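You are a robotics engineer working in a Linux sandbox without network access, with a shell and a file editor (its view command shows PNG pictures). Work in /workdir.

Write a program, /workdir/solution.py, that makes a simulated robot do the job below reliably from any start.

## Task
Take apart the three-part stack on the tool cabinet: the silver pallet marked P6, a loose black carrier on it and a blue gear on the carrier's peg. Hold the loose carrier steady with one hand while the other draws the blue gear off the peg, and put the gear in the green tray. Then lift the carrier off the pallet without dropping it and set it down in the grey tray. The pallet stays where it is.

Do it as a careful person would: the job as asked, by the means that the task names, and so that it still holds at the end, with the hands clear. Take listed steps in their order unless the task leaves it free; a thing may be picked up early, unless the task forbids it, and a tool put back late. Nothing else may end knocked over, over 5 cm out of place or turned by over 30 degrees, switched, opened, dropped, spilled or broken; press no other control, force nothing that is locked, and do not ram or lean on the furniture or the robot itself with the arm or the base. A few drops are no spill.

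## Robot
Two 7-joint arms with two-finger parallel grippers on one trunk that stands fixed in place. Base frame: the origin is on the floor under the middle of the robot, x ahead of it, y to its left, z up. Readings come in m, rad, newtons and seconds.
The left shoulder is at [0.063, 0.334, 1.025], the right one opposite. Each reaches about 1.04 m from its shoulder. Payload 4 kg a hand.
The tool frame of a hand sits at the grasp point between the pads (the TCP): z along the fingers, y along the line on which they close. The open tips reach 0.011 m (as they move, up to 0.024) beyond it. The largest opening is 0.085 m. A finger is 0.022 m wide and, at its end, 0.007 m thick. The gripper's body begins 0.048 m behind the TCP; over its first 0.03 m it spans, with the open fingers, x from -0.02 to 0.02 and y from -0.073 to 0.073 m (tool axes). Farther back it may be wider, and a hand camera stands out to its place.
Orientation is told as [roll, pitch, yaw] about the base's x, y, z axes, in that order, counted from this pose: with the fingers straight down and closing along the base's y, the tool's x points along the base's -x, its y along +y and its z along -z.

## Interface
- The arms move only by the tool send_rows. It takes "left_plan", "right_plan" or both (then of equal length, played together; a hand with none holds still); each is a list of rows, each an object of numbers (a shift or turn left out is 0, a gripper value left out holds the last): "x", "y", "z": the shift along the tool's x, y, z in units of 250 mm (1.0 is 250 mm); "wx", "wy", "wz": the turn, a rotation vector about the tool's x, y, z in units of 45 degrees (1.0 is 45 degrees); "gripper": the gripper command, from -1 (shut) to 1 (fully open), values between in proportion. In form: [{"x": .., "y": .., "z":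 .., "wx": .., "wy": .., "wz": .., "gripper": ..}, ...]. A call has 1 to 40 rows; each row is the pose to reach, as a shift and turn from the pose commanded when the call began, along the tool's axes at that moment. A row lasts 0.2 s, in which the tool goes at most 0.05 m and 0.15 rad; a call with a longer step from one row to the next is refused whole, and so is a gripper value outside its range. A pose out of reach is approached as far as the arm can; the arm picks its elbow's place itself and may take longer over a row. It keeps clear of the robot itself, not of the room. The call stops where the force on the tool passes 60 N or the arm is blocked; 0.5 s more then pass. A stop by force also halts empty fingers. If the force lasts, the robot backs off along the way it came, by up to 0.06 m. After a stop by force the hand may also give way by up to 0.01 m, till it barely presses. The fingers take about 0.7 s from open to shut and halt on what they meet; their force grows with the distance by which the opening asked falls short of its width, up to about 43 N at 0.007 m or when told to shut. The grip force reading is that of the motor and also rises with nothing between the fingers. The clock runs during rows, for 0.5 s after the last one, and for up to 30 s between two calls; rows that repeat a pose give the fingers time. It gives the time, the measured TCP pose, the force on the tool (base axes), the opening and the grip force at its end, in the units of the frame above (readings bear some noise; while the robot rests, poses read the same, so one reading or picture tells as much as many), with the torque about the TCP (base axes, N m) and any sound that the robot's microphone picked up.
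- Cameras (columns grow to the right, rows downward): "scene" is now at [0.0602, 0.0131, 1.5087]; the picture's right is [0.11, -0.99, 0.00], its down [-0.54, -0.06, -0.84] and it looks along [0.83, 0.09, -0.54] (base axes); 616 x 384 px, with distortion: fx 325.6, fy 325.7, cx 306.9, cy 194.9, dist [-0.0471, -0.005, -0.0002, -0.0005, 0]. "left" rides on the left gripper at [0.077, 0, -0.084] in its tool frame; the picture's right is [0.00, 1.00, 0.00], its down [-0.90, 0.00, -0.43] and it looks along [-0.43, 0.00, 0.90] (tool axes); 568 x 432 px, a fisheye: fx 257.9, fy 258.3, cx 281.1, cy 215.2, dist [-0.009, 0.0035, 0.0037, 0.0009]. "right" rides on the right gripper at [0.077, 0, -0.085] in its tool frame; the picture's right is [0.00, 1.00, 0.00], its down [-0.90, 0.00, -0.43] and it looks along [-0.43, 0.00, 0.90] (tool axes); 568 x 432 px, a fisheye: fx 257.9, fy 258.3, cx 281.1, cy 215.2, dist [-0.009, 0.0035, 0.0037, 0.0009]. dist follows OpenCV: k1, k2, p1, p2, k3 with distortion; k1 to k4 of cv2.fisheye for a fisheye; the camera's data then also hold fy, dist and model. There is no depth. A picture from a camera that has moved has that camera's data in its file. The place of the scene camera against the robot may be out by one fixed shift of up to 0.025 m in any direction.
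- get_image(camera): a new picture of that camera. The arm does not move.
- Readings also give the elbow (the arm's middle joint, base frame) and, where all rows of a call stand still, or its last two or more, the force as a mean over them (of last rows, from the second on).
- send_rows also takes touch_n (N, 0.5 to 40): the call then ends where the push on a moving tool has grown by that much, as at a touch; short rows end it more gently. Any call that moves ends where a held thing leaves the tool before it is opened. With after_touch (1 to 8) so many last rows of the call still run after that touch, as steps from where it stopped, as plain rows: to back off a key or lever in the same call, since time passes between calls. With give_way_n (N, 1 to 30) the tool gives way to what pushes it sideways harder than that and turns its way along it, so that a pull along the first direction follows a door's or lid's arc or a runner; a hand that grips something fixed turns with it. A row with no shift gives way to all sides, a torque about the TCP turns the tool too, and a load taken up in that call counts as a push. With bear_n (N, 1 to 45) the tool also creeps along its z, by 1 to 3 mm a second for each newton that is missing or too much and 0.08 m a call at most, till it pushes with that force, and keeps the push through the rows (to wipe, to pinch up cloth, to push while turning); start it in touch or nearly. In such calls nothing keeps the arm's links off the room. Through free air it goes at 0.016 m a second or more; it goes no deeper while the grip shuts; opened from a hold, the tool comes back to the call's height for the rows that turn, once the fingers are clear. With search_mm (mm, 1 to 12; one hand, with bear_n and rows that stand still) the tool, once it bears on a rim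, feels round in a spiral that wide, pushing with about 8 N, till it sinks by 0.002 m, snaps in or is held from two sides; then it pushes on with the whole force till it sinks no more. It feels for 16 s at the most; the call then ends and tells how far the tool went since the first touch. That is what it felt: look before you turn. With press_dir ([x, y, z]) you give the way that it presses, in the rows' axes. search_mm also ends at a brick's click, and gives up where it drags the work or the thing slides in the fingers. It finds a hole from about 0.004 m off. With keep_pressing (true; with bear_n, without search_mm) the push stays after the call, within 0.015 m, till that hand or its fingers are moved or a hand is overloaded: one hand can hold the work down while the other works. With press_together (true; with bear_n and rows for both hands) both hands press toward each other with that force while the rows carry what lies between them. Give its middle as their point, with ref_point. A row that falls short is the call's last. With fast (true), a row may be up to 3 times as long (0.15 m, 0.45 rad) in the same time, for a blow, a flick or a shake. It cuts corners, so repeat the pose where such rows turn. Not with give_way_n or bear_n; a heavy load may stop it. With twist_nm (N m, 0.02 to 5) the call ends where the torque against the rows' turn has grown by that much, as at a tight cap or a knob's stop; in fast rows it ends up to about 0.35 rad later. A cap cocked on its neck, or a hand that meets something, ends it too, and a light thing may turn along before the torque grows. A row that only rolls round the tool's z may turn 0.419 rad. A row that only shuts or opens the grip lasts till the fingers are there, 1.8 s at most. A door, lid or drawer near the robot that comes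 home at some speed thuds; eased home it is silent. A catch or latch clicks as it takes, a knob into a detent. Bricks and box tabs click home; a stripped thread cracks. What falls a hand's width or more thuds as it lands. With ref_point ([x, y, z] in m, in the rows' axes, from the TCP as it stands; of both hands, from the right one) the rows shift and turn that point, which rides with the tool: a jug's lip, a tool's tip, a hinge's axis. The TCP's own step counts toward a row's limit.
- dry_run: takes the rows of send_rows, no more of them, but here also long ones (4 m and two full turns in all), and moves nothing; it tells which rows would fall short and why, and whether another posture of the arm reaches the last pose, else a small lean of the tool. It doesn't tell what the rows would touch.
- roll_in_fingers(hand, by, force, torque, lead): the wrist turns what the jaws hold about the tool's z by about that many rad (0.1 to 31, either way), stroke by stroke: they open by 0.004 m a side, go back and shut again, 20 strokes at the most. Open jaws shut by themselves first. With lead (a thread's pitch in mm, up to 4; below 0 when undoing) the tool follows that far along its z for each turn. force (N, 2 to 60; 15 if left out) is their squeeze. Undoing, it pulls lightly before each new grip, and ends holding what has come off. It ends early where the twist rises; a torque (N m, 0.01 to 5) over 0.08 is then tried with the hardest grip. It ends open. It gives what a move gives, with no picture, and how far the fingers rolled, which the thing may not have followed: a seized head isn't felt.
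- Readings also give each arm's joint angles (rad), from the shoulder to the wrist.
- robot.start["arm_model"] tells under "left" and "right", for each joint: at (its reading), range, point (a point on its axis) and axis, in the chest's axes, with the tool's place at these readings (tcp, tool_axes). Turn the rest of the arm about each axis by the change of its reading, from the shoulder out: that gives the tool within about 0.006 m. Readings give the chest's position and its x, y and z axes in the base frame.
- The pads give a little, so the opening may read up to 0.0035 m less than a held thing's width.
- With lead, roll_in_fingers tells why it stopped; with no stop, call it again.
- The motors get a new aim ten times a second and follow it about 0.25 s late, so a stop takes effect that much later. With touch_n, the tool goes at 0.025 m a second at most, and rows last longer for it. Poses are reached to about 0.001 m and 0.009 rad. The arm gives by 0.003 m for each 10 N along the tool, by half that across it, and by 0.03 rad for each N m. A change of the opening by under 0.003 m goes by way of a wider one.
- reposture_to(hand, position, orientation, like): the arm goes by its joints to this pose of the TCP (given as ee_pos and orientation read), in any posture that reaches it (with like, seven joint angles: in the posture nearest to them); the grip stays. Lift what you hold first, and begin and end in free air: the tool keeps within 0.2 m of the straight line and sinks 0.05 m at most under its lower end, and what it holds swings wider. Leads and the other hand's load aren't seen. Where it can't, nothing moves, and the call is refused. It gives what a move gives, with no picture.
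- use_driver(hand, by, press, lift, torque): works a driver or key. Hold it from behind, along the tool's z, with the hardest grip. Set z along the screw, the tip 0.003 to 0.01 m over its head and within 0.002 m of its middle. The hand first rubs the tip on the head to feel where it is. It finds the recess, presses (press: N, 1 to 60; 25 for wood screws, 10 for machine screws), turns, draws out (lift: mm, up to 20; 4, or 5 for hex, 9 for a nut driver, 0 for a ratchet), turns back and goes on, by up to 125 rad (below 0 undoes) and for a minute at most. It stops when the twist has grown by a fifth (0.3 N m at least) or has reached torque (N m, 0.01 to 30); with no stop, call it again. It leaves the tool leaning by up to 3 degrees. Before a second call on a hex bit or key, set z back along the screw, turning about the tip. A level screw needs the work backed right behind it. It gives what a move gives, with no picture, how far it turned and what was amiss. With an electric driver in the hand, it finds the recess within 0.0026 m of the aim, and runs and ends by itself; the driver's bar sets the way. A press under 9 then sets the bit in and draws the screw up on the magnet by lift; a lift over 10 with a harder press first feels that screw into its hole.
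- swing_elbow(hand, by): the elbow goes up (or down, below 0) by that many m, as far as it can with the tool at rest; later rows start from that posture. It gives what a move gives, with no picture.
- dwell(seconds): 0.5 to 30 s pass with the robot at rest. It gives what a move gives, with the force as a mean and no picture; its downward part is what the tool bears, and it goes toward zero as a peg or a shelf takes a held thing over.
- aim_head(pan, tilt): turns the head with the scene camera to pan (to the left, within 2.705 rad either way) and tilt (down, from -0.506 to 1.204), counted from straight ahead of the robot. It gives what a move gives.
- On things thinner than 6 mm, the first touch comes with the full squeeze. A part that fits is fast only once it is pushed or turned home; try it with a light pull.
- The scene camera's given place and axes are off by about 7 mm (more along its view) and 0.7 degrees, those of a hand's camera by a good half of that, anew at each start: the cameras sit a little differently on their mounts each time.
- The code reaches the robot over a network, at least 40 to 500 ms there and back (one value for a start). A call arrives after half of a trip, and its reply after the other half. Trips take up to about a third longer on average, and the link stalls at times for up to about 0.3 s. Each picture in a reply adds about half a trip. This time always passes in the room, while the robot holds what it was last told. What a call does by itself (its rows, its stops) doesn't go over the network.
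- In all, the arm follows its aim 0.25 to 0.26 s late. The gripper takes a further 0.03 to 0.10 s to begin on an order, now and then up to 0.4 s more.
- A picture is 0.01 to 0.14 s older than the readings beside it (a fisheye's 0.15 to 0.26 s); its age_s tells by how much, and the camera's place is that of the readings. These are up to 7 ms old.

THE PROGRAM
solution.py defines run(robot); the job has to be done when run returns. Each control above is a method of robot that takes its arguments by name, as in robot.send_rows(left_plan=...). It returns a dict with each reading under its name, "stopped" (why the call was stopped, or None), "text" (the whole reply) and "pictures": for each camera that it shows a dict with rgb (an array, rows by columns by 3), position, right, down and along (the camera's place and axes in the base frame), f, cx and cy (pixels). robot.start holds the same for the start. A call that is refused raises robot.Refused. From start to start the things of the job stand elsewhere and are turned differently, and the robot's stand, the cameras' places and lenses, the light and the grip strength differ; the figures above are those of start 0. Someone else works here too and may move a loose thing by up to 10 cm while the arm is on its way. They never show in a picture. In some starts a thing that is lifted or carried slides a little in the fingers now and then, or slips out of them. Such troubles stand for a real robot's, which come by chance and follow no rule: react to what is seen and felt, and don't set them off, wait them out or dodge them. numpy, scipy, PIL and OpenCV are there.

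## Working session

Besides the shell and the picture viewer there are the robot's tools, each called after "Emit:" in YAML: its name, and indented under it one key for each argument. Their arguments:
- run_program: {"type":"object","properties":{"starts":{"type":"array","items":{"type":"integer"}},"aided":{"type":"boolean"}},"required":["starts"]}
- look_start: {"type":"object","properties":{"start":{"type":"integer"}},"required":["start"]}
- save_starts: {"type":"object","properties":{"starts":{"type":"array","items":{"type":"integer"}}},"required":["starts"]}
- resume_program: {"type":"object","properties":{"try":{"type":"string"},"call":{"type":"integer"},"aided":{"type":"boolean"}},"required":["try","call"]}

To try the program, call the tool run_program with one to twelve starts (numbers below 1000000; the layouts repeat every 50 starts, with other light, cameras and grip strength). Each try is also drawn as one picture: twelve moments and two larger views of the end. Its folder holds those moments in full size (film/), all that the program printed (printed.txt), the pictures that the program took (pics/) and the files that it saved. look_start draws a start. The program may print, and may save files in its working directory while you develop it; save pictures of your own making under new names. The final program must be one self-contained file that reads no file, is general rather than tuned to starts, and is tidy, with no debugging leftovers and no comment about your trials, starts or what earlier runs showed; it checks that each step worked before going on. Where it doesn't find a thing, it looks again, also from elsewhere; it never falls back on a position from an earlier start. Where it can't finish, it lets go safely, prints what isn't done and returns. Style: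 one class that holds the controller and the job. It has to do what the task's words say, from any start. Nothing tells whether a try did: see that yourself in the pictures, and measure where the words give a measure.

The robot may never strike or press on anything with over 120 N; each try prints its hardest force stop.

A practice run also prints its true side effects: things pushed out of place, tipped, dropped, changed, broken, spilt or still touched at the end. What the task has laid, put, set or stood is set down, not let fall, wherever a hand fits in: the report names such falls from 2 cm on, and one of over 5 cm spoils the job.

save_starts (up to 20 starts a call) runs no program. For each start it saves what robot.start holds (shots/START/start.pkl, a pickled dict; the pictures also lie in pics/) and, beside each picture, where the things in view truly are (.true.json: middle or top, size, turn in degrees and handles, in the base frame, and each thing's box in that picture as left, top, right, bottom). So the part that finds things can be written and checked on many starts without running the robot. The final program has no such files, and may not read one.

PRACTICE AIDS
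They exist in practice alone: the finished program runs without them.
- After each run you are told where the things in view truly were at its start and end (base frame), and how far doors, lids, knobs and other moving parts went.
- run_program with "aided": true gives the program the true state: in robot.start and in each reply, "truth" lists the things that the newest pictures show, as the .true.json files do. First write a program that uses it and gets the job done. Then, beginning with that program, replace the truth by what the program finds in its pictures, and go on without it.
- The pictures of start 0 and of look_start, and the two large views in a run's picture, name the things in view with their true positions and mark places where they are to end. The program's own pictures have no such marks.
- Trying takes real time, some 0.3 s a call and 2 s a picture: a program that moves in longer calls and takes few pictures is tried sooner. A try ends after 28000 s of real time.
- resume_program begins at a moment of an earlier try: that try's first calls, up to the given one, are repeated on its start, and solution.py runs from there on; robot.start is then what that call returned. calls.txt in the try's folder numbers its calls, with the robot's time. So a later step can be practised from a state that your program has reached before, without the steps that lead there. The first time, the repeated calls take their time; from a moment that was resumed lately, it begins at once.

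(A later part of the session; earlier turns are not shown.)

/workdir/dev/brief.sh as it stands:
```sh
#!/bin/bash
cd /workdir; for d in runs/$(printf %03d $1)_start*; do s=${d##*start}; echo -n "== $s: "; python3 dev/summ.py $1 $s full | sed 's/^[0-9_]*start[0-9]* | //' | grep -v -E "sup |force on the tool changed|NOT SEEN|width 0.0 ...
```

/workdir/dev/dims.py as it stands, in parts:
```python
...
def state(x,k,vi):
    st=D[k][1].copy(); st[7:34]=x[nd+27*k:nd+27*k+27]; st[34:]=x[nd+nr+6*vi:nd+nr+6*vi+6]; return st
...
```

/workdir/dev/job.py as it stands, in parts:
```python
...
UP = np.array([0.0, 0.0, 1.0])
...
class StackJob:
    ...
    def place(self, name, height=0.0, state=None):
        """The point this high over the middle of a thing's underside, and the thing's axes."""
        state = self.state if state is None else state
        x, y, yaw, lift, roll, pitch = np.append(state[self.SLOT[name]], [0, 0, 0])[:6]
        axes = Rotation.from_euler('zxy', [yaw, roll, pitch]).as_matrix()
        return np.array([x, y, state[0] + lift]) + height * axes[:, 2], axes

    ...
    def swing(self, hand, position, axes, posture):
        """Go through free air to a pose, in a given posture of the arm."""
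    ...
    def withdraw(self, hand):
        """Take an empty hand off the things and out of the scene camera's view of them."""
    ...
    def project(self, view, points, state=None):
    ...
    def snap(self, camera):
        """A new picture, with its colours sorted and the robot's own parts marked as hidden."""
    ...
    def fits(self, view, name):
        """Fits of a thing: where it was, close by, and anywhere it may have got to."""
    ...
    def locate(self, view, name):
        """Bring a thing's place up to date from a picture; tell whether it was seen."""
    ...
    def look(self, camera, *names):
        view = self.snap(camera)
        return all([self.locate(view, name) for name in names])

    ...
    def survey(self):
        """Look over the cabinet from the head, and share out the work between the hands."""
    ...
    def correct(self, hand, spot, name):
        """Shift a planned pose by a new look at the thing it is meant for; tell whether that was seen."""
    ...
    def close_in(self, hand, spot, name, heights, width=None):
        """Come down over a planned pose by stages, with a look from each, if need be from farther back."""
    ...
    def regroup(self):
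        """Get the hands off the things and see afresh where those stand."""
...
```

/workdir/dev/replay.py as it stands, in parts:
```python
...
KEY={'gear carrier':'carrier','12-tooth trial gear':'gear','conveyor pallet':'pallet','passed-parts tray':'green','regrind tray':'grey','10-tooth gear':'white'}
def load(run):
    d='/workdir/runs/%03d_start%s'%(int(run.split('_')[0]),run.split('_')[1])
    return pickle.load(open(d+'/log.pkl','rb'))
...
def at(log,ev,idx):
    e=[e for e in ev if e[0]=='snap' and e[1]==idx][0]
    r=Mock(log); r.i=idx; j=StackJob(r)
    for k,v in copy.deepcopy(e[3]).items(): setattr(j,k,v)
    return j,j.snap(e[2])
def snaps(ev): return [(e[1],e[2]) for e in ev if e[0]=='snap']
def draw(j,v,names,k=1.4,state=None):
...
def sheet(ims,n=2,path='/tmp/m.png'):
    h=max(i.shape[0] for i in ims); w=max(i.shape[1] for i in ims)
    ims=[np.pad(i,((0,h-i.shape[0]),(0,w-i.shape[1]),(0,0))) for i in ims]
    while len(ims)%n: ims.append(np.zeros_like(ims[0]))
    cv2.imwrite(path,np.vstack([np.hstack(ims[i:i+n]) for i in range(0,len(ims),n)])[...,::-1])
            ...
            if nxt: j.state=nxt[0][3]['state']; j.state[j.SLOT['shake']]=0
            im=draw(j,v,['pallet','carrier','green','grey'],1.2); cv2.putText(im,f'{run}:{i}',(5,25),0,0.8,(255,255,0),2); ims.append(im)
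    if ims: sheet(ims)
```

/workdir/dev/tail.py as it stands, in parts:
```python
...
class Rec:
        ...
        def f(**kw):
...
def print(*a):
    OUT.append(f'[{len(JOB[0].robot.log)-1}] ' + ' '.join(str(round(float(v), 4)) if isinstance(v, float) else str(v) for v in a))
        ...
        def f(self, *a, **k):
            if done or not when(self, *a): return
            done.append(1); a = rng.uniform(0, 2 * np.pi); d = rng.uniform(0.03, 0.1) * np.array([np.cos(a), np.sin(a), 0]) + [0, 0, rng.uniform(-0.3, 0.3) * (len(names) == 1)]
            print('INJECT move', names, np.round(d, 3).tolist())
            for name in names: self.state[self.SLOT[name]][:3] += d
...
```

Emit:
run_program:
  starts: [73100,48251,91302,20453,66604,35755,12806,87957,54108,29259,77310,41461]

```text
start 73100: the program ran to its end; ended at 246 s after 119 calls; force stops 0; side effects: none; picture: runs/015_start73100/film.png
truly, at the start (base frame, m): gear carrier middle [0.717, -0.05, 1.01], turned 0.0 degrees; 12-tooth trial gear middle [0.717, -0.05, 1.02], turned 0.0 degrees
truly, at the end (base frame, m): gear carrier middle [0.717, -0.05, 1.01], turned 0.0 degrees; 12-tooth trial gear middle [0.717, -0.05, 1.02], turned 0.0 degrees; regrind tray top [0.836, -0.24, 0.964], turned -170.0 degrees; passed-parts tray middle [0.752, 0.159, 0.995], turned -73.0 degrees; regrind tray middle [0.836, -0.24, 0.995], turned -170.0 degrees; conveyor pallet middle [0.717, -0.05, 0.989], turned 0.0 degrees
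truly, parts that move: top tool cabinet drawer slides from 0 (shut) to 375 (open) mm: 0 at the start, 0 to 0 on the way, 0 at the end; second tool cabinet drawer slides from 0 (shut) to 375 (open) mm: 0 at the start, 0 to 0 on the way, 0 at the end

start 48251: the program ran to its end; ended at 184 s after 92 calls; force stops 0; side effects: none; picture: runs/015_start48251/film.png
truly, at the start (base frame, m): gear carrier middle [0.8, -0.017, 1.01], turned 0.0 degrees; 12-tooth trial gear middle [0.8, -0.017, 1.02], turned 0.0 degrees; good tray top [0.762, 0.19, 0.964], turned -129.0 degrees; regrind tray top [0.763, -0.209, 0.964], turned -118.0 degrees
truly, at the end (base frame, m): gear carrier middle [0.771, -0.195, 0.976], turned -17.0 degrees; 12-tooth trial gear middle [0.78, 0.187, 0.982], turned 29.0 degrees; good tray top [0.762, 0.19, 0.964], turned -129.0 degrees; regrind tray top [0.763, -0.209, 0.964], turned -118.0 degrees; regrind tray middle [0.763, -0.209, 0.995], turned -118.0 degrees; passed-parts tray middle [0.762, 0.19, 0.995], turned -129.0 degrees
truly, parts that move: top tool cabinet drawer slides from 0 (shut) to 375 (open) mm: 0 at the start, 0 to 0 on the way, 0 at the end; second tool cabinet drawer slides from 0 (shut) to 375 (open) mm: 0 at the start, 0 to 0 on the way, 0 at the end; third tool cabinet drawer slides from 0 (shut) to 375 (open) mm: 0 at the start, 0 to 0 on the way, 0 at the end

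start 91302: the program ran to its end; ended at 196 s after 92 calls; force stops 0; side effects: none; picture: runs/015_start91302/film.png
truly, at the start (base frame, m): gear carrier middle [0.817, 0.0, 1.01], turned 0.0 degrees; 12-tooth trial gear middle [0.817, 0.0, 1.02], turned 0.0 degrees; regrind tray top [0.912, -0.203, 0.964], turned 111.0 degrees
truly, at the end (base frame, m): gear carrier middle [0.915, -0.206, 0.976], turned -12.0 degrees; 12-tooth trial gear middle [0.878, 0.201, 0.982], turned 40.0 degrees; good tray top [0.863, 0.204, 0.964], turned 92.0 degrees; regrind tray top [0.912, -0.203, 0.964], turned 111.0 degrees; passed-parts tray middle [0.863, 0.204, 0.995], turned 92.0 degrees
truly, parts that move: top tool cabinet drawer slides from 0 (shut) to 375 (open) mm: 0 at the start, 0 to 0 on the way, 0 at the end; second tool cabinet drawer slides from 0 (shut) to 375 (open) mm: 0 at the start, 0 to 0 on the way, 0 at the end; third tool cabinet drawer slides from 0 (shut) to 375 (open) mm: 0 at the start, 0 to 0 on the way, 0 at the end

start 20453: the program ran to its end; ended at 124 s after 58 calls; force stops 0; side effects: none; picture: runs/015_start20453/film.png
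truly, at the start (base frame, m): gear carrier middle [0.724, -0.05, 1.01], turned 0.0 degrees; 12-tooth trial gear middle [0.724, -0.05, 1.02], turned 0.0 degrees; passed-parts tray middle [0.718, 0.163, 0.995], turned -103.0 degrees; conveyor pallet middle [0.724, -0.05, 0.989], turned 0.0 degrees
truly, at the end (base frame, m): gear carrier middle [0.724, -0.05, 1.01], turned 0.0 degrees; 12-tooth trial gear middle [0.724, -0.05, 1.02], turned 0.0 degrees; regrind tray top [0.812, -0.268, 0.964], turned 60.0 degrees; passed-parts tray middle [0.718, 0.163, 0.995], turned -103.0 degrees; regrind tray middle [0.812, -0.268, 0.995], turned 60.0 degrees; conveyor pallet middle [0.724, -0.05, 0.989], turned 0.0 degrees
truly, parts that move: top tool cabinet drawer slides from 0 (shut) to 375 (open) mm: 0 at the start, 0 to 0 on the way, 0 at the end; second tool cabinet drawer slides from 0 (shut) to 375 (open) mm: 0 at the start, 0 to 0 on the way, 0 at the end

start 66604: the program ran to its end; ended at 194 s after 92 calls; force stops 0; side effects: none; picture: runs/015_start66604/film.png
truly, at the start (base frame, m): gear carrier middle [0.822, -0.05, 1.01], turned 0.0 degrees; 12-tooth trial gear middle [0.822, -0.05, 1.02], turned 0.0 degrees; good tray top [0.823, 0.142, 0.964], turned -177.0 degrees
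truly, at the end (base frame, m): gear carrier middle [0.897, -0.247, 0.976], turned -15.0 degrees; 12-tooth trial gear middle [0.836, 0.124, 0.982], turned -14.0 degrees; good tray top [0.823, 0.142, 0.964], turned -177.0 degrees; regrind tray top [0.908, -0.255, 0.964], turned 83.0 degrees; passed-parts tray middle [0.823, 0.142, 0.995], turned -177.0 degrees
truly, parts that move: top tool cabinet drawer slides from 0 (shut) to 375 (open) mm: 0 at the start, 0 to 0 on the way, 0 at the end; second tool cabinet drawer slides from 0 (shut) to 375 (open) mm: 0 at the start, 0 to 0 on the way, 0 at the end; third tool cabinet drawer slides from 0 (shut) to 375 (open) mm: 0 at the start, 0 to 0 on the way, 0 at the end

start 35755: the program ran to its end; ended at 184 s after 92 calls; force stops 0; side effects: none; picture: runs/015_start35755/film.png
truly, at the start (base frame, m): gear carrier middle [0.8, 0.025, 1.01], turned 0.0 degrees; 12-tooth trial gear middle [0.8, 0.025, 1.02], turned 0.0 degrees; passed-parts tray middle [0.708, 0.218, 0.995], turned -99.0 degrees
truly, at the end (base frame, m): gear carrier middle [0.799, -0.18, 0.976], turned -61.0 degrees; 12-tooth trial gear middle [0.72, 0.215, 0.982], turned 34.0 degrees; good tray top [0.708, 0.218, 0.964], turned -99.0 degrees; regrind tray top [0.785, -0.18, 0.964], turned 11.0 degrees; passed-parts tray middle [0.708, 0.218, 0.995], turned -99.0 degrees; regrind tray middle [0.785, -0.18, 0.995], turned 11.0 degrees
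truly, parts that move: top tool cabinet drawer slides from 0 (shut) to 375 (open) mm: 0 at the start, 0 to 0 on the way, 0 at the end; second tool cabinet drawer slides from 0 (shut) to 375 (open) mm: 0 at the start, 0 to 0 on the way, 0 at the end; third tool cabinet drawer slides from 0 (shut) to 375 (open) mm: 0 at the start, 0 to 0 on the way, 0 at the end

start 12806: the program ran to its end; ended at 202 s after 92 calls; force stops 0; side effects: none; picture: runs/015_start12806/film.png
truly, at the start (base frame, m): gear carrier middle [0.75, 0.022, 1.01], turned 0.0 degrees; 12-tooth trial gear middle [0.75, 0.022, 1.02], turned 0.0 degrees; good tray top [0.649, 0.283, 0.964], turned -3.0 degrees; regrind tray top [0.715, -0.182, 0.964], turned -101.0 degrees; passed-parts tray middle [0.649, 0.283, 0.995], turned -3.0 degrees; regrind tray middle [0.715, -0.182, 0.995], turned -101.0 degrees
truly, at the end (base frame, m): gear carrier middle [0.717, -0.169, 0.976], turned -2.0 degrees; 12-tooth trial gear middle [0.658, 0.268, 0.982], turned -12.0 degrees; good tray top [0.649, 0.283, 0.964], turned -3.0 degrees; regrind tray top [0.715, -0.182, 0.964], turned -101.0 degrees; passed-parts tray middle [0.649, 0.283, 0.995], turned -3.0 degrees; regrind tray middle [0.715, -0.182, 0.995], turned -101.0 degrees
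truly, parts that move: top tool cabinet drawer slides from 0 (shut) to 375 (open) mm: 0 at the start, 0 to 0 on the way, 0 at the end; second tool cabinet drawer slides from 0 (shut) to 375 (open) mm: 0 at the start, 0 to 0 on the way, 0 at the end; third tool cabinet drawer slides from 0 (shut) to 375 (open) mm: 0 at the start, 0 to 0 on the way, 0 at the end

start 87957: the program ran to its end; ended at 186 s after 92 calls; force stops 0; side effects: none; picture: runs/015_start87957/film.png
truly, at the start (base frame, m): gear carrier middle [0.727, 0.0, 1.01], turned 0.0 degrees; 12-tooth trial gear middle [0.727, 0.0, 1.02], turned 0.0 degrees; regrind tray top [0.87, -0.227, 0.964], turned -94.0 degrees; passed-parts tray middle [0.712, 0.22, 0.995], turned 83.0 degrees
truly, at the end (base frame, m): gear carrier middle [0.87, -0.223, 0.976], turned -19.0 degrees; 12-tooth trial gear middle [0.716, 0.219, 0.982], turned 39.0 degrees; good tray top [0.712, 0.22, 0.964], turned 83.0 degrees; regrind tray top [0.87, -0.227, 0.964], turned -94.0 degrees; passed-parts tray middle [0.712, 0.22, 0.995], turned 83.0 degrees; regrind tray middle [0.87, -0.227, 0.995], turned -94.0 degrees
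truly, parts that move: top tool cabinet drawer slides from 0 (shut) to 375 (open) mm: 0 at the start, 0 to 0 on the way, 0 at the end; second tool cabinet drawer slides from 0 (shut) to 375 (open) mm: 0 at the start, 0 to 0 on the way, 0 at the end; third tool cabinet drawer slides from 0 (shut) to 375 (open) mm: 0 at the start, 0 to 0 on the way, 0 at the end

start 54108: the program ran to its end; ended at 186 s after 98 calls; force stops 0; side effects: none; picture: runs/015_start54108/film.png
truly, at the start (base frame, m): gear carrier middle [0.79, -0.05, 1.01], turned 0.0 degrees; 12-tooth trial gear middle [0.79, -0.05, 1.02], turned 0.0 degrees
truly, at the end (base frame, m): gear carrier middle [0.927, -0.296, 0.976], turned -23.0 degrees; 12-tooth trial gear middle [0.89, 0.192, 0.982], turned 12.0 degrees; good tray top [0.915, 0.205, 0.964], turned -1.0 degrees; regrind tray top [0.945, -0.291, 0.964], turned -89.0 degrees
truly, parts that move: top tool cabinet drawer slides from 0 (shut) to 375 (open) mm: 0 at the start, 0 to 0 on the way, 0 at the end; second tool cabinet drawer slides from 0 (shut) to 375 (open) mm: 0 at the start, 0 to 0 on the way, 0 at the end; third tool cabinet drawer slides from 0 (shut) to 375 (open) mm: 0 at the start, 0 to 0 on the way, 0 at the end

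start 29259: the program ran to its end; ended at 185 s after 94 calls; force stops 0; side effects: none; picture: runs/015_start29259/film.png
truly, at the start (base frame, m): gear carrier middle [0.762, 0.05, 1.01], turned 0.0 degrees; 12-tooth trial gear middle [0.762, 0.05, 1.02], turned 0.0 degrees; good tray top [0.761, 0.272, 0.964], turned -172.0 degrees; regrind tray top [0.717, -0.138, 0.964], turned -81.0 degrees; regrind tray middle [0.717, -0.138, 0.995], turned -81.0 degrees
truly, at the end (base frame, m): gear carrier middle [0.717, -0.132, 0.976], turned -8.0 degrees; 12-tooth trial gear middle [0.772, 0.259, 0.982], turned -1.0 degrees; good tray top [0.761, 0.272, 0.964], turned -172.0 degrees; regrind tray top [0.717, -0.138, 0.964], turned -81.0 degrees; passed-parts tray middle [0.761, 0.272, 0.995], turned -172.0 degrees; regrind tray middle [0.717, -0.138, 0.995], turned -81.0 degrees
truly, parts that move: top tool cabinet drawer slides from 0 (shut) to 375 (open) mm: 0 at the start, 0 to 0 on the way, 0 at the end; second tool cabinet drawer slides from 0 (shut) to 375 (open) mm: 0 at the start, 0 to 0 on the way, 0 at the end; third tool cabinet drawer slides from 0 (shut) to 375 (open) mm: 0 at the start, 0 to 0 on the way, 0 at the end

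start 77310: the program ran to its end; ended at 245 s after 102 calls; force stops 0; side effects: none; picture: runs/015_start77310/film.png
truly, at the start (base frame, m): gear carrier middle [0.735, 0.05, 1.01], turned 0.0 degrees; 12-tooth trial gear middle [0.735, 0.05, 1.02], turned 0.0 degrees; regrind tray top [0.803, -0.149, 0.964], turned 50.0 degrees; conveyor pallet middle [0.735, 0.05, 0.989], turned 0.0 degrees
truly, at the end (base frame, m): gear carrier middle [0.809, -0.144, 0.976], turned -20.0 degrees; 12-tooth trial gear middle [0.77, 0.284, 0.982], turned 2.0 degrees; good tray top [0.755, 0.294, 0.964], turned -169.0 degrees; regrind tray top [0.803, -0.149, 0.964], turned 51.0 degrees; passed-parts tray middle [0.755, 0.294, 0.995], turned -169.0 degrees; regrind tray middle [0.803, -0.149, 0.995], turned 51.0 degrees
truly, parts that move: top tool cabinet drawer slides from 0 (shut) to 375 (open) mm: 0 at the start, 0 to 0 on the way, 0 at the end; second tool cabinet drawer slides from 0 (shut) to 375 (open) mm: 0 at the start, 0 to 0 on the way, 0 at the end; third tool cabinet drawer slides from 0 (shut) to 375 (open) mm: 0 at the start, 0 to 0 on the way, 0 at the end

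start 41461: the program ran to its end; ended at 186 s after 92 calls; force stops 0; side effects: none; picture: runs/015_start41461/film.png
truly, at the start (base frame, m): gear carrier middle [0.724, -0.05, 1.01], turned 0.0 degrees; 12-tooth trial gear middle [0.724, -0.05, 1.02], turned 0.0 degrees; good tray top [0.735, 0.202, 0.964], turned -3.0 degrees; passed-parts tray middle [0.735, 0.202, 0.995], turned -3.0 degrees; conveyor pallet middle [0.724, -0.05, 0.989], turned 0.0 degrees
truly, at the end (base frame, m): gear carrier middle [0.75, -0.257, 0.976], turned -17.0 degrees; 12-tooth trial gear middle [0.745, 0.189, 0.982], turned -10.0 degrees; good tray top [0.735, 0.202, 0.964], turned -3.0 degrees; regrind tray top [0.75, -0.256, 0.964], turned -81.0 degrees; regrind tray middle [0.75, -0.256, 0.995], turned -81.0 degrees; passed-parts tray middle [0.735, 0.202, 0.995], turned -3.0 degrees; conveyor pallet middle [0.724, -0.05, 0.989], turned 0.0 degrees
truly, parts that move: top tool cabinet drawer slides from 0 (shut) to 375 (open) mm: 0 at the start, 0 to 0 on the way, 0 at the end; second tool cabinet drawer slides from 0 (shut) to 375 (open) mm: 0 at the start, 0 to 0 on the way, 0 at the end; third tool cabinet drawer slides from 0 (shut) to 375 (open) mm: 0 at the start, 0 to 0 on the way, 0 at the end
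```

```bash
cd /workdir; dev/brief.sh 15 | sed -E 's/\[[0-9]+\] (gear|carrier) at [^;]*;//g'
```

```text
== 12806: [75] drop 25/26 merit 12.8 gap 0;[92] DONE;
== 20453: [10] stack is not where it was seen.;[55] Giving up: the gear could not be brought into its tray.;[58] Not done: the gear is not in the green tray.;[58] Not done: the carrier is not in the grey tray.;
== 29259: [94] DONE;
== 35755: [92] DONE;
== 41461: [92] DONE;
== 48251: [92] DONE;
== 54108: [26] pick gear -45/34 merit -3.9;[37] drop -33/34 merit -3.0 gap 14;[98] DONE;
== 66604: [26] pick gear -45/40 merit 7.4;[92] DONE;
== 73100: [21] carrier has moved.;[116] Giving up: the gear could not be brought into its tray.;[119] Not done: the gear is not in the green tray.;[119] Not done: the carrier is not in the grey tray.;
== 77310: [102] DONE;
== 87957: [75] drop 8/26 merit 12.7 gap 0;[92] DONE;
== 91302: [92] DONE;
```

```bash
cd /workdir && python3 dev/summ.py 15 20453 full | head -16 | cut -c1-120;  python3 dev/summ.py 15 73100 full | head -32 | cut -c1-120; python3 dev/summ.py 15 77310 full | grep -c "NOT SEEN"; python3 dev/replay.py 15_20453:7,10 15_73100:18,21
```

```text
015_start20453 | [7] scene green anew True sup 0.99 sur 1.0 [0.707, 0.1621, 1.3374]
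[7] scene grey anew True sup 1.00 sur 0.1 [0.7977, -0.2657, -0.5269]
[7] scene pallet anew True sup 1.00 sur 0.6 [0.7099, -0.0493, -0.0044]
[7] scene pallet anew True sup 0.61 sur 0.3 [0.6915, -0.0498, -0.007]
[7] scene pallet anew True sup 0.62 sur 0.2 [0.735, -0.049, -0.0079]
[10] right green anew False sup 0.70 sur 2.1 [0.7095, 0.1563, 1.3401]
[10] right green anew False sup 0.95 sur 2.1 [0.7233, 0.1768, 1.3374]
[10] right grey anew False sup 1.00 sur 14.5 [0.8194, -0.2612, -0.5203]
[10] right pallet anew False sup 0.58 sur 9.8 [0.7272, -0.0406, -0.0056]
[10] right pallet anew False sup 0.58 sur 9.8 [0.7272, -0.0406, -0.0056]
[10] NOT SEEN right pallet
[10] Trying again: the stack is not where it was seen.
[16] scene green anew False sup 0.99 sur 0.4 [0.7222, 0.176, 1.3347]
[16] scene grey anew False sup 1.00 sur 0.6 [0.818, -0.2601, -0.5214]
[16] scene pallet anew False sup 1.00 sur 0.3 [0.7261, -0.0388, -0.0018]
[19] right green anew False sup 0.55 sur 1.9 [0.7212, 0.1762, 1.3335]
015_start73100 | [7] scene green anew True sup 0.90 sur 0.2 [0.7467, 0.1756, -1.2698]
[7] scene green anew True sup 0.66 sur 0.1 [0.718, 0.1986, 0.2925]
[7] scene grey anew True sup 1.00 sur 0.1 [0.8305, -0.2219, -1.3978]
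[7] scene grey anew True sup 0.67 sur 0.6 [0.7997, -0.1993, 0.1805]
[7] scene pallet anew True sup 1.00 sur 0.1 [0.714, -0.0327, 0.0027]
[7] scene pallet anew True sup 0.62 sur 0.0 [0.6918, -0.0327, 0.0022]
[7] scene pallet anew True sup 0.65 sur 0.1 [0.7397, -0.0325, 0.0048]
[11] right green anew False sup 0.64 sur 0.9 [0.7555, 0.1709, -1.271]
[11] right green anew False sup 0.97 sur 1.8 [0.7592, 0.1601, -1.2697]
[11] right grey anew False sup 0.95 sur 0.2 [0.8411, -0.2367, -1.4016]
[11] right pallet anew False sup 1.00 sur 0.5 [0.7236, -0.0474, -0.0032]
[14] right green anew False sup 1.00 sur 0.8 [0.7575, 0.1611, -1.2685]
[14] right grey anew False sup 0.98 sur 0.1 [0.84, -0.2367, -1.4003]
[14] right pallet anew False sup 0.99 sur 0.5 [0.7219, -0.0471, -0.0009]
[19] right pallet anew False sup 0.78 sur 4.0 [0.7168, -0.0495, -0.0006]
[19] right pallet anew False sup 0.78 sur 3.9 [0.7169, -0.0495, -0.0006]
[19] NOT SEEN right carrier
[21] scene pallet anew False sup 0.16 sur 0.0 [0.7219, -0.0471, -0.0009]
[21] scene pallet anew True sup 0.84 sur 0.0 [0.8676, 0.0145, 0.2951]
[21] scene pallet anew True sup 0.84 sur 0.0 [0.8675, 0.0145, 0.2919]
[21] scene pallet anew True sup 0.76 sur 0.0 [0.8946, 0.0223, 0.2757]
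[21] scene pallet anew True sup 0.61 sur 0.0 [0.8595, 0.0014, -1.2903]
[21] Trying again: the carrier has moved.
[27] scene green anew False sup 0.90 sur 0.0 [0.7576, 0.1616, -1.2677]
[27] scene grey anew False sup 1.00 sur 0.0 [0.8404, -0.2369, -1.4001]
[27] scene pallet anew False sup 0.43 sur 0.9 [0.8632, 0.0135, 0.2883]
[27] scene pallet anew True sup 1.00 sur 0.0 [0.7217, -0.0468, 0.0004]
[27] scene pallet anew True sup 0.63 sur 0.0 [0.7002, -0.0466, -0.0016]
[27] scene pallet anew True sup 0.65 sur 0.1 [0.7495, -0.0466, 0.0034]
[30] right green anew False sup 0.97 sur 0.0 [0.7577, 0.1616, -1.2677]
[30] right grey anew False sup 1.00 sur 0.2 [0.8404, -0.2368, -1.4003]
[30] right pallet anew False sup 1.00 sur 0.2 [0.722, -0.047, -0.001]
2Exception ignored on flushing sys.stdout:
BrokenPipeError: [Errno 32] Broken pipe
Traceback (most recent call last):
  File "/workdir/dev/replay.py", line 51, in <module>
    i=int(i); j,v=at(log,ev,i)
                  ~~^^^^^^^^^^
  File "/workdir/dev/replay.py", line 25, in at
    e=[e for e in ev if e[0]=='snap' and e[1]==idx][0]
      ~~~~~~~~~~~~~~~~~~~~~~~~~~~~~~~~~~~~~~~~~~~~~^^^
IndexError: list index out of range
```

View /tmp/m.png

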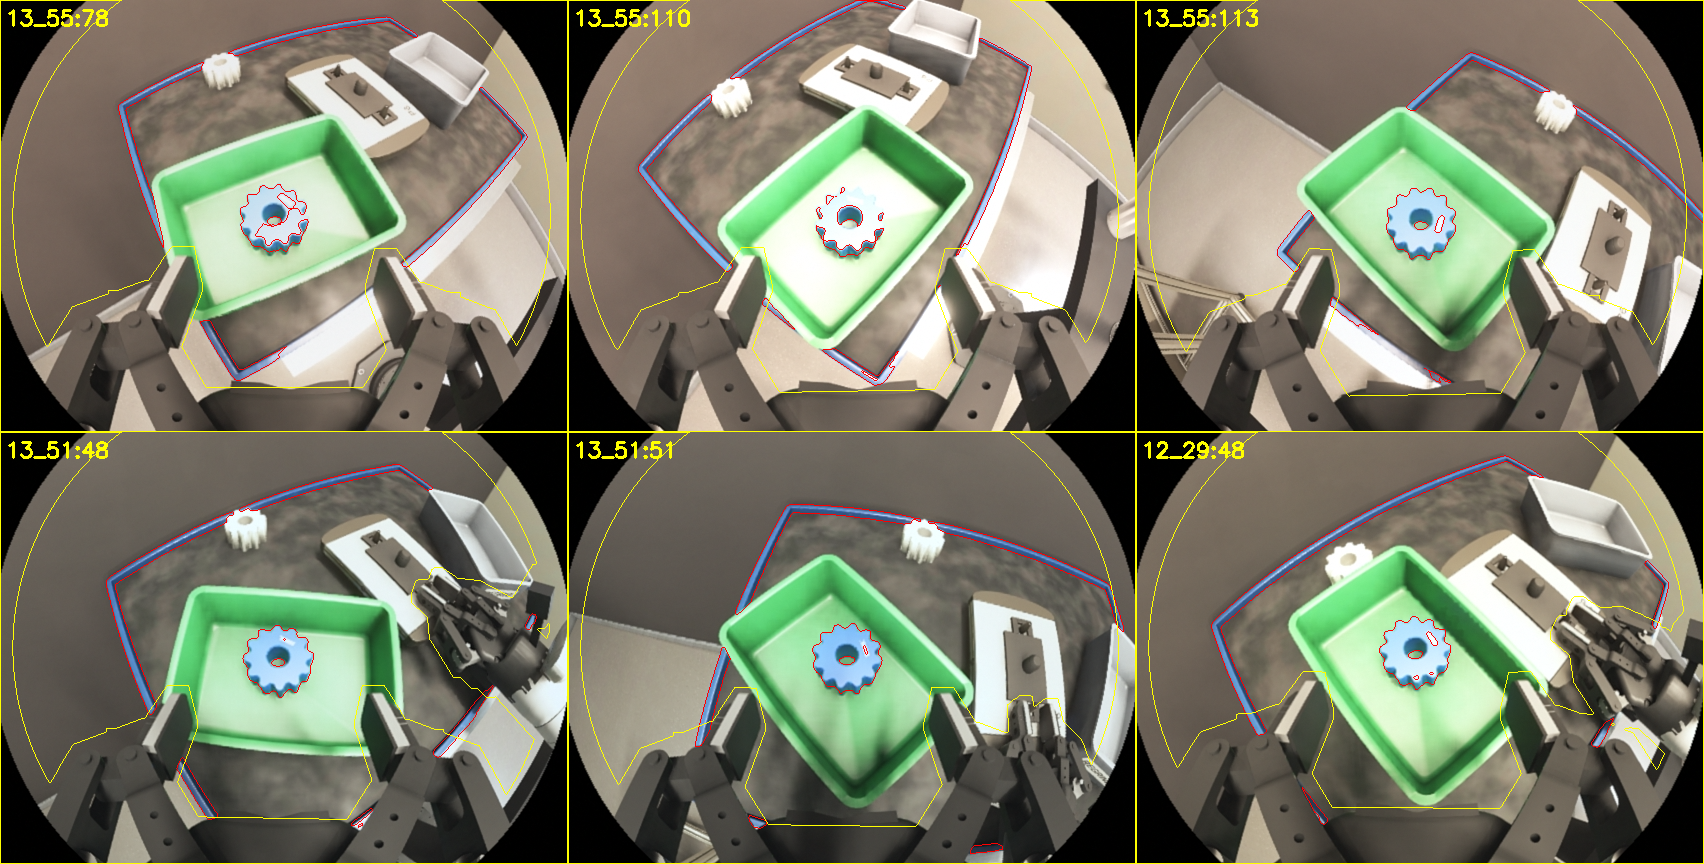

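```bash
cd /workdir && cat > dev/best.py <<'EOF'
import sys; sys.path.insert(0,'/workdir/dev')
from replay import *
np.set_printoptions(precision=4)
ims=[]
for a in sys.argv[1:]:
    run,idx,name=a.split(':'); log,ev=load(run)
    for i in idx.split(','):
        j,v=at(log,ev,int(i)); fs=list(j.fits(v,name)); f=max(fs,key=lambda f:f.support)
        print(run,i,[round(float(f.support),2) for f in fs[:6]],f.state[j.SLOT[name]],f.state[0],f.state[j.SLOT[v.camera]])
        im=draw(j,v,[name]+['carrier']*(name=='pallet' and j.carrier_seated),2.2,f.state)
        c=(j.project(v,j.place(name,0.04,f.state)[0],f.state)*2.2).astype(int); x=np.clip(c[0]-300,0,im.shape[1]-600); y=np.clip(c[1]-260,0,im.shape[0]-520)
        im=im[y:y+520,x:x+600].copy(); cv2.putText(im,f'{run}:{i}',(5,25),0,0.8,(255,255,0),2); ims.append(im)
sheet(ims,3)
EOF
python3 dev/best.py 15_20453:10,19:pallet 15_73100:19:pallet
```

```text
15_20453 10 [0.47, 1.0, 1.0, 0.57, 0.48, 0.3] [ 0.7182 -0.0424  0.0042] 0.9643493249373734 [-0.0049 -0.0061  0.0013 -0.0013  0.0011  0.0046  0.512 ]
15_20453 19 [0.57, 0.57, 0.49, 0.37, 0.3, 0.13] [ 0.7262 -0.0401 -0.0055] 0.9613454046688271 [ 0.0106 -0.0124  0.0091 -0.0003  0.0009  0.001  -0.7325]
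15_73100 19 [0.78, 0.78, 0.53, 0.47, 0.27, 0.25] [ 0.7168 -0.0495 -0.0006] 0.9604017437193082 [ 0.0027  0.0001 -0.0019 -0.002   0.0039 -0.0119  0.3058]
```

View /tmp/m.png

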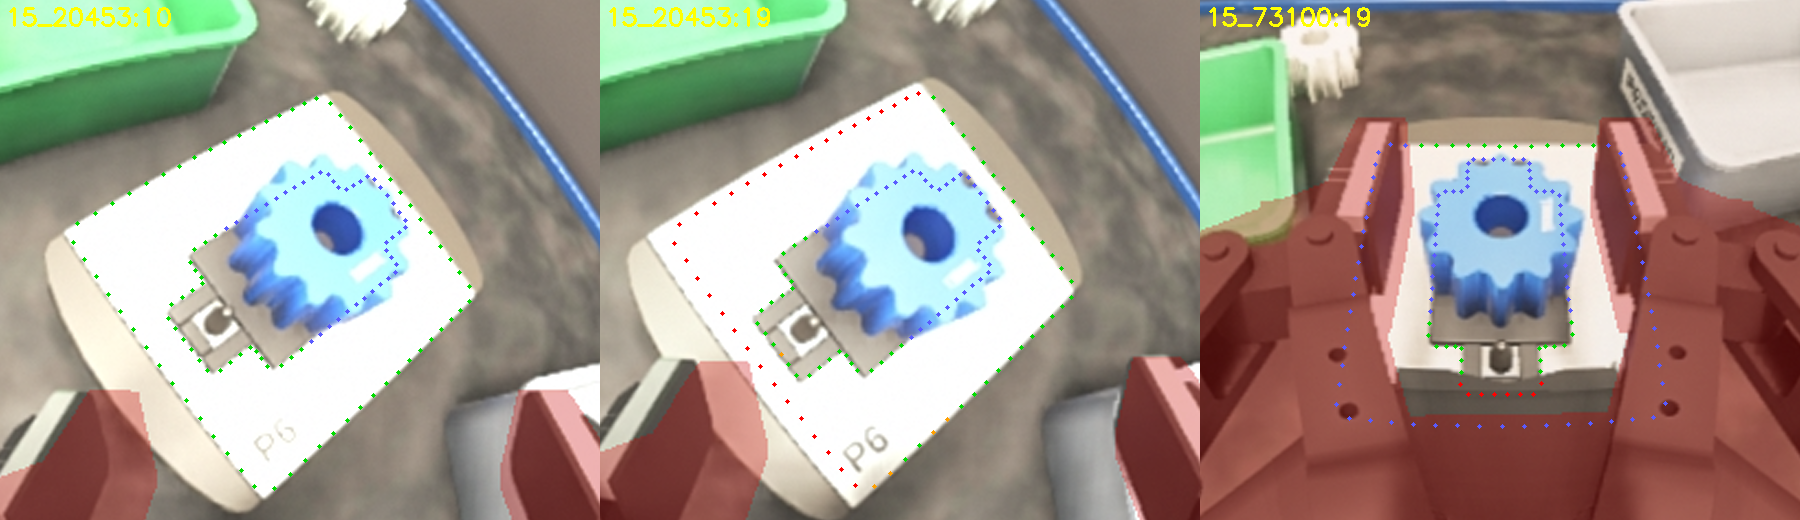

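```bash
cd /workdir && nproc && ls shots | tr '\n' ' ' && ls shots/0 shots/0/pics && cat > dev/layouts.py <<'EOF'
import sys,json; sys.path.insert(0,'/workdir/dev')
from replay import *
L={}
for d in sorted(glob.glob('/workdir/runs/0*_start*/log.pkl')):
    s=int(d.split('start')[1].split('/')[0])%50
    try: log,ev=pickle.load(open(d,'rb'))
    except Exception: continue
    for n,k,rep in log[:30]:
        if isinstance(rep,dict):
            for t in rep.get('truth',[]):
                key=KEY.get(t['name'])
                if key and 'centre' in t: L.setdefault(s,{}).setdefault(key,t)
for f in glob.glob('/workdir/shots/*/pics/*.true.json'):
    s=int(f.split('/')[3])%50; T=json.load(open(f))
    for t in (T if isinstance(T,list) else T.get('things',[])):
        key=KEY.get(t['name'])
        if key and 'centre' in t: L.setdefault(s,{}).setdefault(key,t)
json.dump(L,open('/workdir/dev/layouts.json','w'))
print({s:[k for k in ('carrier','green','grey') if k not in v] for s,v in sorted(L.items()) if len({'carrier','green','grey'}-set(v))},len(L))
EOF
python3 dev/layouts.py; cat > /tmp/a.py <<'EOF'
import sys; sys.path.insert(0,'dev')
from replay import *
np.set_printoptions(precision=1)
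for d in sorted(glob.glob('runs/01[2-5]_start*/log.pkl')):
    log,ev=pickle.load(open(d,'rb')); S=[e[3]['state'] for e in ev if e[0]=='snap']
    print(d[5:-8].ljust(15),*[S[i][30:36]*1e3 for i in (3,-1)],S[-1][23:29]*1e3)
EOF
python3 /tmp/a.py | tail -14
```

```text
2
0 1 10 11 12 13 14 15 16 17 18 19 2 20 21 22 23 24 25 26 27 28 29 3 4 5 6 7 8 9 shots/0:
pics
start.pkl

shots/0/pics:
000_left.json
000_left.png
000_left.true.json
000_right.json
000_right.png
000_right.true.json
000_scene.json
000_scene.png
000_scene.true.json
{14: ['green', 'grey'], 15: ['green', 'grey'], 16: ['grey'], 17: ['green', 'grey'], 18: ['green', 'grey'], 19: ['grey'], 20: ['green', 'grey'], 24: ['green', 'grey'], 25: ['green', 'grey'], 26: ['grey'], 28: ['green']} 30
014_start62     [-8.2  1.7  3.8  1.5 -0.5 -3.7] [-9.5  1.5  2.9  1.7  1.8 -9.3] [-5.4  3.9 -1.7 -0.1  0.7  1. ]
014_start63     [-3.1  0.1 -3.9  2.6 -2.  -4.1] [-4.8 -3.2 -7.4  3.1 -1.3 -7.4] [  6.    4.7   4.6   2.1  -1.2 -13. ]
015_start12806  [ 2.3 -0.6 -4.3 -1.4 -2.  -5. ] [ 0.2 -0.8 -3.4 -1.5 -1.5 -8.5] [-4.4  0.8  1.  -0.   2.9 -7. ]
015_start20453  [  8.6 -12.9   7.9  -0.3   0.9   0.8] [  8.7 -13.9   9.1  -0.4   1.    1.7] [0. 0. 0. 0. 0. 0.]
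015_start29259  [-12.4  -3.2   1.    2.2  -1.8  -2. ] [-8.6  0.7  4.   0.3 -0.6 -3. ] [-4.6  1.1 -1.1 -0.2 -1.5 -4.6]
015_start35755  [ 1.3 -1.3  6.9  1.8  1.6  4. ] [ 2.3 -1.   8.2  1.9  1.6  4.6] [4.6 3.8 0.2 2.7 6.2 1. ]
015_start41461  [-3.2 -1.2  0.8  2.1  0.8 -1.5] [-4.4 -1.7  0.6  2.3  0.1 -1.3] [-7.9 -1.1 -0.3  3.4  1.6 -5.4]
015_start48251  [-3.3  3.8  1.6 -6.5 -1.7 -1.8] [-2.8  1.1  0.7 -5.5 -2.2  0.3] [-3.7 -1.2  2.3 -2.   4.5 -4.3]
015_start54108  [ 2.   6.4  1.3  0.5 -0.7 -1.4] [ 1.2  6.9  0.7  0.3  0.1 -3.3] [ 0.2 -4.5  0.3 -1.5  0.   4.2]
015_start66604  [ 0.9 -0.1  2.4  5.6 -1.4 -1.9] [ 0.6  0.1  5.   5.5 -1.4 -2.4] [-2.7 -0.8 -2.1 -3.4  4.4 -0.7]
015_start73100  [ 2.9  0.2 -1.7 -2.1  0.7 -4.8] [ 3.4 -0.2 -2.3 -2.1  0.8 -5. ] [0. 0. 0. 0. 0. 0.]
015_start77310  [-5.1  1.6  1.2  1.2  1.7 -2.1] [-7.   1.3  2.1  0.9  3.6 -7.4] [-2.9  0.5 -6.9  0.1  2.2 -9.7]
015_start87957  [ 1.6 -0.7 -2.4  3.1  0.1  2.5] [ 1.   0.1 -2.1  2.2 -0.3  2.8] [-3.4 -0.6  2.3  4.7 -1.3 -0.7]
015_start91302  [-1.1  3.4 -3.9 -1.8  0.5 -0.1] [-2.2  2.  -7.7 -1.   0.5 -0.3] [-4.9  1.3 -4.4 -0.6 -1.8  0.9]
```

```bash
cd /workdir && sed -i "s/^        for k in ('load','gear','carrier_seated','hand_for','aim','pinching'): setattr(j,k,K\[k\])/&\n        if j.gear is not None and len(j.gear)==3: j.gear=np.r_[j.gear,0,0]/" dev/seq.py && sed -i "s/^    return j,j.snap(e\[2\])/    if j.gear is not None and len(j.gear)==3: j.gear=np.r_[j.gear,0,0]\n&/" dev/replay.py && sed -i 's/P.map(one,\(.*\) for r in runs\])/P.map(one,\1 for r in runs],1)/' dev/seq.py && time python3 dev/seq.py 0 0 '01[2-5]' 2>&1 | tail -30
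```

```text
12_22/0 12r:no grey
12_29/0 48l:no green
13_51/0 10r:no grey 64r:no grey
13_55/0 10r:no grey
13_56/0 10r:no grey
13_59/0 10r:no grey 64r:no grey
14_63/0 10r:no grey
15_12806/0 10r:no grey 64r:no grey
15_29259/0 10r:no grey 18r:no carrier 64r:no grey
15_35755/0 10r:no grey
15_48251/0 10r:no grey
15_73100/0 21s:no carrier
15_77310/0 21s:no carrier
carrier [ 0 16 12  1]
green [ 2 13  1]
grey [4 9]
real	2m54.048s
user	5m19.551s
sys	0m4.938s
```

```bash
cd /workdir && python3 dev/best.py 15_29259:18,21:pallet 15_77310:19:pallet 15_73100:19:pallet 15_41461:21,29:pallet 2>&1 | cut -c1-100; time python3 dev/seq.py 1.2 1 '01[2-5]' 2>&1 | sed -E 's/ (10|12|64)r:no grey//g' | grep ' ' | tail -30
```

```text
15_29259 18 [0.93, 0.26, 0.21, 0.26, 0.09, 0.08] [0.7623 0.0501 0.0039] 0.9598914254202136 [-0.0122 
15_29259 21 [0.96, 0.96, 0.36, 0.86, 0.42, 0.07] [0.7616 0.0495 0.0029] 0.9606388052661771 [-0.0122 
15_77310 19 [0.86, 0.86, 0.26, 0.01, 0.23, 0.01] [0.7354 0.05   0.003 ] 0.9604037378235284 [-0.0054 
15_73100 19 [0.89, 0.89, 0.26, 0.3, 0.16, 0.19] [ 0.7168 -0.0495 -0.0006] 0.9603862458233636 [ 0.002
15_41461 21 [1.0, 1.0, 0.4, 0.9, 0.45, 0.09] [ 0.7227 -0.0506  0.001 ] 0.9600404041822218 [-0.0033 -
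15_41461 29 [1.0, 1.0, 0.88, 0.44, 0.33, 0.12] [ 0.723  -0.0505  0.0006] 0.9597903765493258 [-0.0033
12_29/1 48l:no green
13_56/1 18r:no carrier
14_62/1 18r:no carrier
15_12806/1 18r:no carrier
15_29259/1 18r:no carrier
15_41461/1 18r:no carrier
15_73100/1 19r:no carrier 21s:no carrier
15_77310/1 21s:no carrier
carrier [ 0 17  9  2]
green [ 1 15]
grey [ 2 11]
real	2m51.348s
user	5m5.274s
sys	0m4.499s
```

View /tmp/m.png

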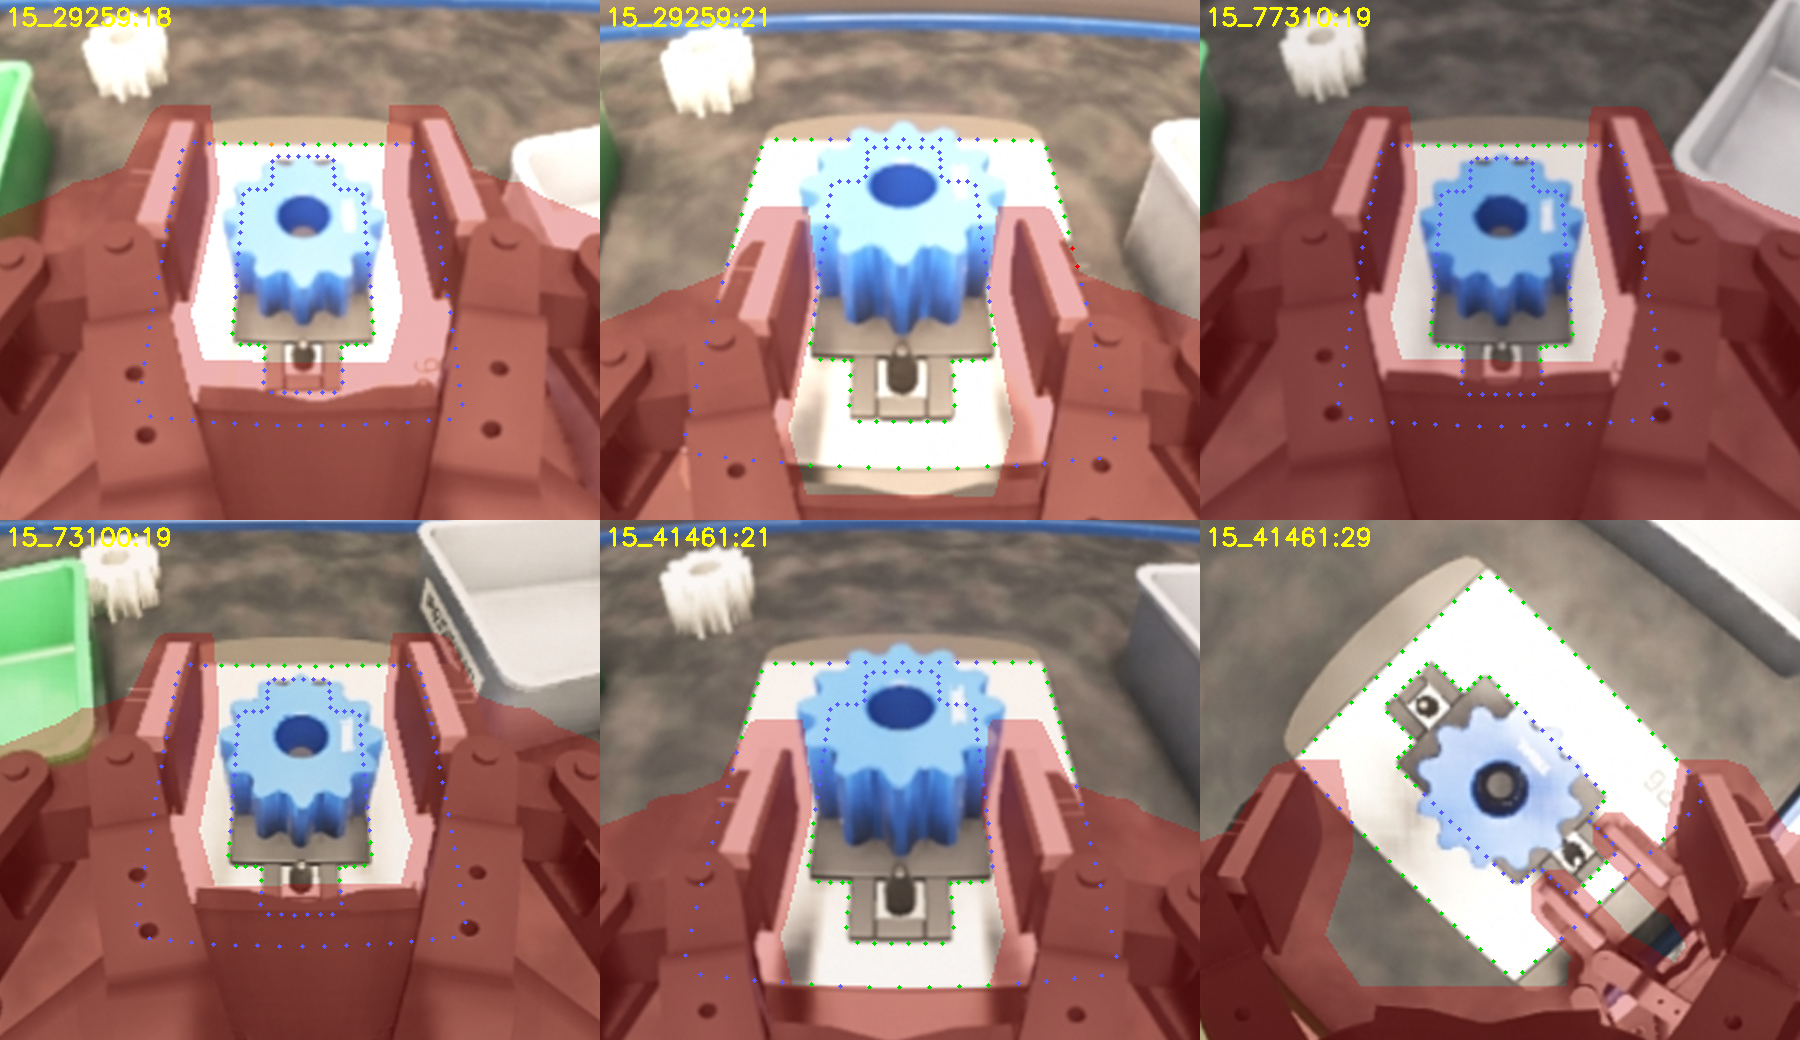

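```bash
cd /workdir && cat > dev/ed.py <<'EOF'
class Ed:
    def __init__(s,path='/workdir/dev/job.py'): s.path=path; s.s=open(path).read()
    def rep(s,a,b,n=1):
        assert s.s.count(a)==n,(a,s.s.count(a)); s.s=s.s.replace(a,b)
    def between(s,a,b,new):
        i=s.s.index(a); k=s.s.index(b,i); s.s=s.s[:i]+new+s.s[k:]
    def save(s): open(s.path,'w').write(s.s)
EOF
python3 - <<'EOF'
import sys; sys.path.insert(0,'dev')
from ed import Ed
e=Ed()
e.rep("if not (self.look(hand, name) or self.look('scene', name)):","if not self.locate(self.snap(hand), name):")
e.between("    def look(self","    def fit_gear","")
e.rep("""        self.swing(hand, tab.position - 0.05 * ahead + 0.14 * UP, axes, self.WRIST_LOW)
        self.close_in(hand, tab, 'carrier', (0.12, 0.05), 0.048)
""","""        self.swing(hand, tab.position - 0.06 * ahead + 0.13 * UP, axes, self.WRIST_LOW)
        self.correct(hand, tab, 'carrier')
        self.close_in(hand, tab, 'carrier', [0.055], 0.048)
""")
e.rep("""                if attempt or part == 'gear':
                    self.regroup()
""","""                if attempt or part == 'gear':
                    self.regroup(afresh=attempt >= 2)
""")
e.rep("def regroup(self):","def regroup(self, afresh):")
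e.rep('''"""Get the hands off the things and see afresh where those stand."""''','''"""Get the hands off the things and look where those stand, if need be trusting no earlier look."""''')
e.rep("""                self.withdraw(hand)
        self.survey()
""","""                self.withdraw(hand)
        if afresh:
            self.doubt_all()
        self.survey()
""")
e.save()
EOF
cat > /tmp/a.py <<'EOF'
import sys; sys.path.insert(0,'dev')
from replay import *
np.set_printoptions(precision=2)
J={'left':[],'right':[]}
for d in sorted(glob.glob('runs/01[25]_start*/log.pkl')):
    log,ev=pickle.load(open(d,'rb'))
    for n,k,rep in log[6:]:
        if isinstance(rep,dict):
            for h in J:
                if h+'_joint angles' in rep: J[h].append(rep[h+'_joint angles'])
for h in J: print(h,np.array(log[0][2]['arm_model'][h]['range']).T,'\n',np.min(J[h],0),'\n',np.max(J[h],0))
log,ev=load('14_62')
for i in (32,56,59,60,61): print(i,log[i][0],log[i][2].get('left_joint angles'),log[i][2].get('left_orientation'))
print(log[60][2]['text'][:700])
EOF
python3 /tmp/a.py
```

```text
left [[-3.05 -2.2  -3.05  0.03 -3.05 -2.04 -3.05]
 [ 3.05  2.2   3.05  2.53  3.05  2.04  3.05]] 
 [-1.09  0.02 -1.28  0.24 -3.08 -1.33 -1.1 ] 
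 [1.36 1.1  1.32 2.1  0.39 1.59 2.35]
right [[-3.05 -2.2  -3.05  0.03 -3.05 -2.04 -3.05]
 [ 3.05  2.2   3.05  2.53  3.05  2.04  3.05]] 
 [-0.87  0.01 -1.12  0.22 -1.58 -0.98 -1.36] 
 [1.09 1.12 0.54 2.01 0.72 1.54 1.31]
32 get_image None None
56 get_image None None
59 get_image None None
60 send_rows [-0.204, 1.115, -1.827, 0.937, -1.709, -1.344, 3.063] [-0.061, 0.695, 2.359]
61 dwell [-0.204, 1.114, -1.827, 0.937, -1.709, -1.344, 3.061] [-0.063, 0.695, 2.361]
clock: 113.3
left_ee_pos: [0.7614, 0.0827, 1.1234]
left_orientation: [-0.061, 0.695, 2.359]
left_force: [-0.2, -0.5, -0.2]
left_ft_torque: [-0.01, -0.03, 0.0]
left_width: 0.0852
left_finger_force: 0.1
left_joint angles: [-0.204, 1.115, -1.827, 0.937, -1.709, -1.344, 3.063]
left_elbow: [0.4261, 0.4181, 1.2175]
left hand out of reach, approached as far as the arm can: row 10 (row 10: joint 7 at its end (1 is at the shoulder); short by 0.008 m and 0.087 rad)
right_ee_pos: [0.5131, -0.3846, 1.1955]
right_orientation: [-0.002, 0.44, -3.138]
right_force: [0.1, -0.4, 0.8]
right_ft_torque: [-0.03, 0.0, 0.02]
right_width: 0.0401
right_finger_force: 0.0
right_joint angles: [0.066, 0.026, 0.251, 1.45, 
```

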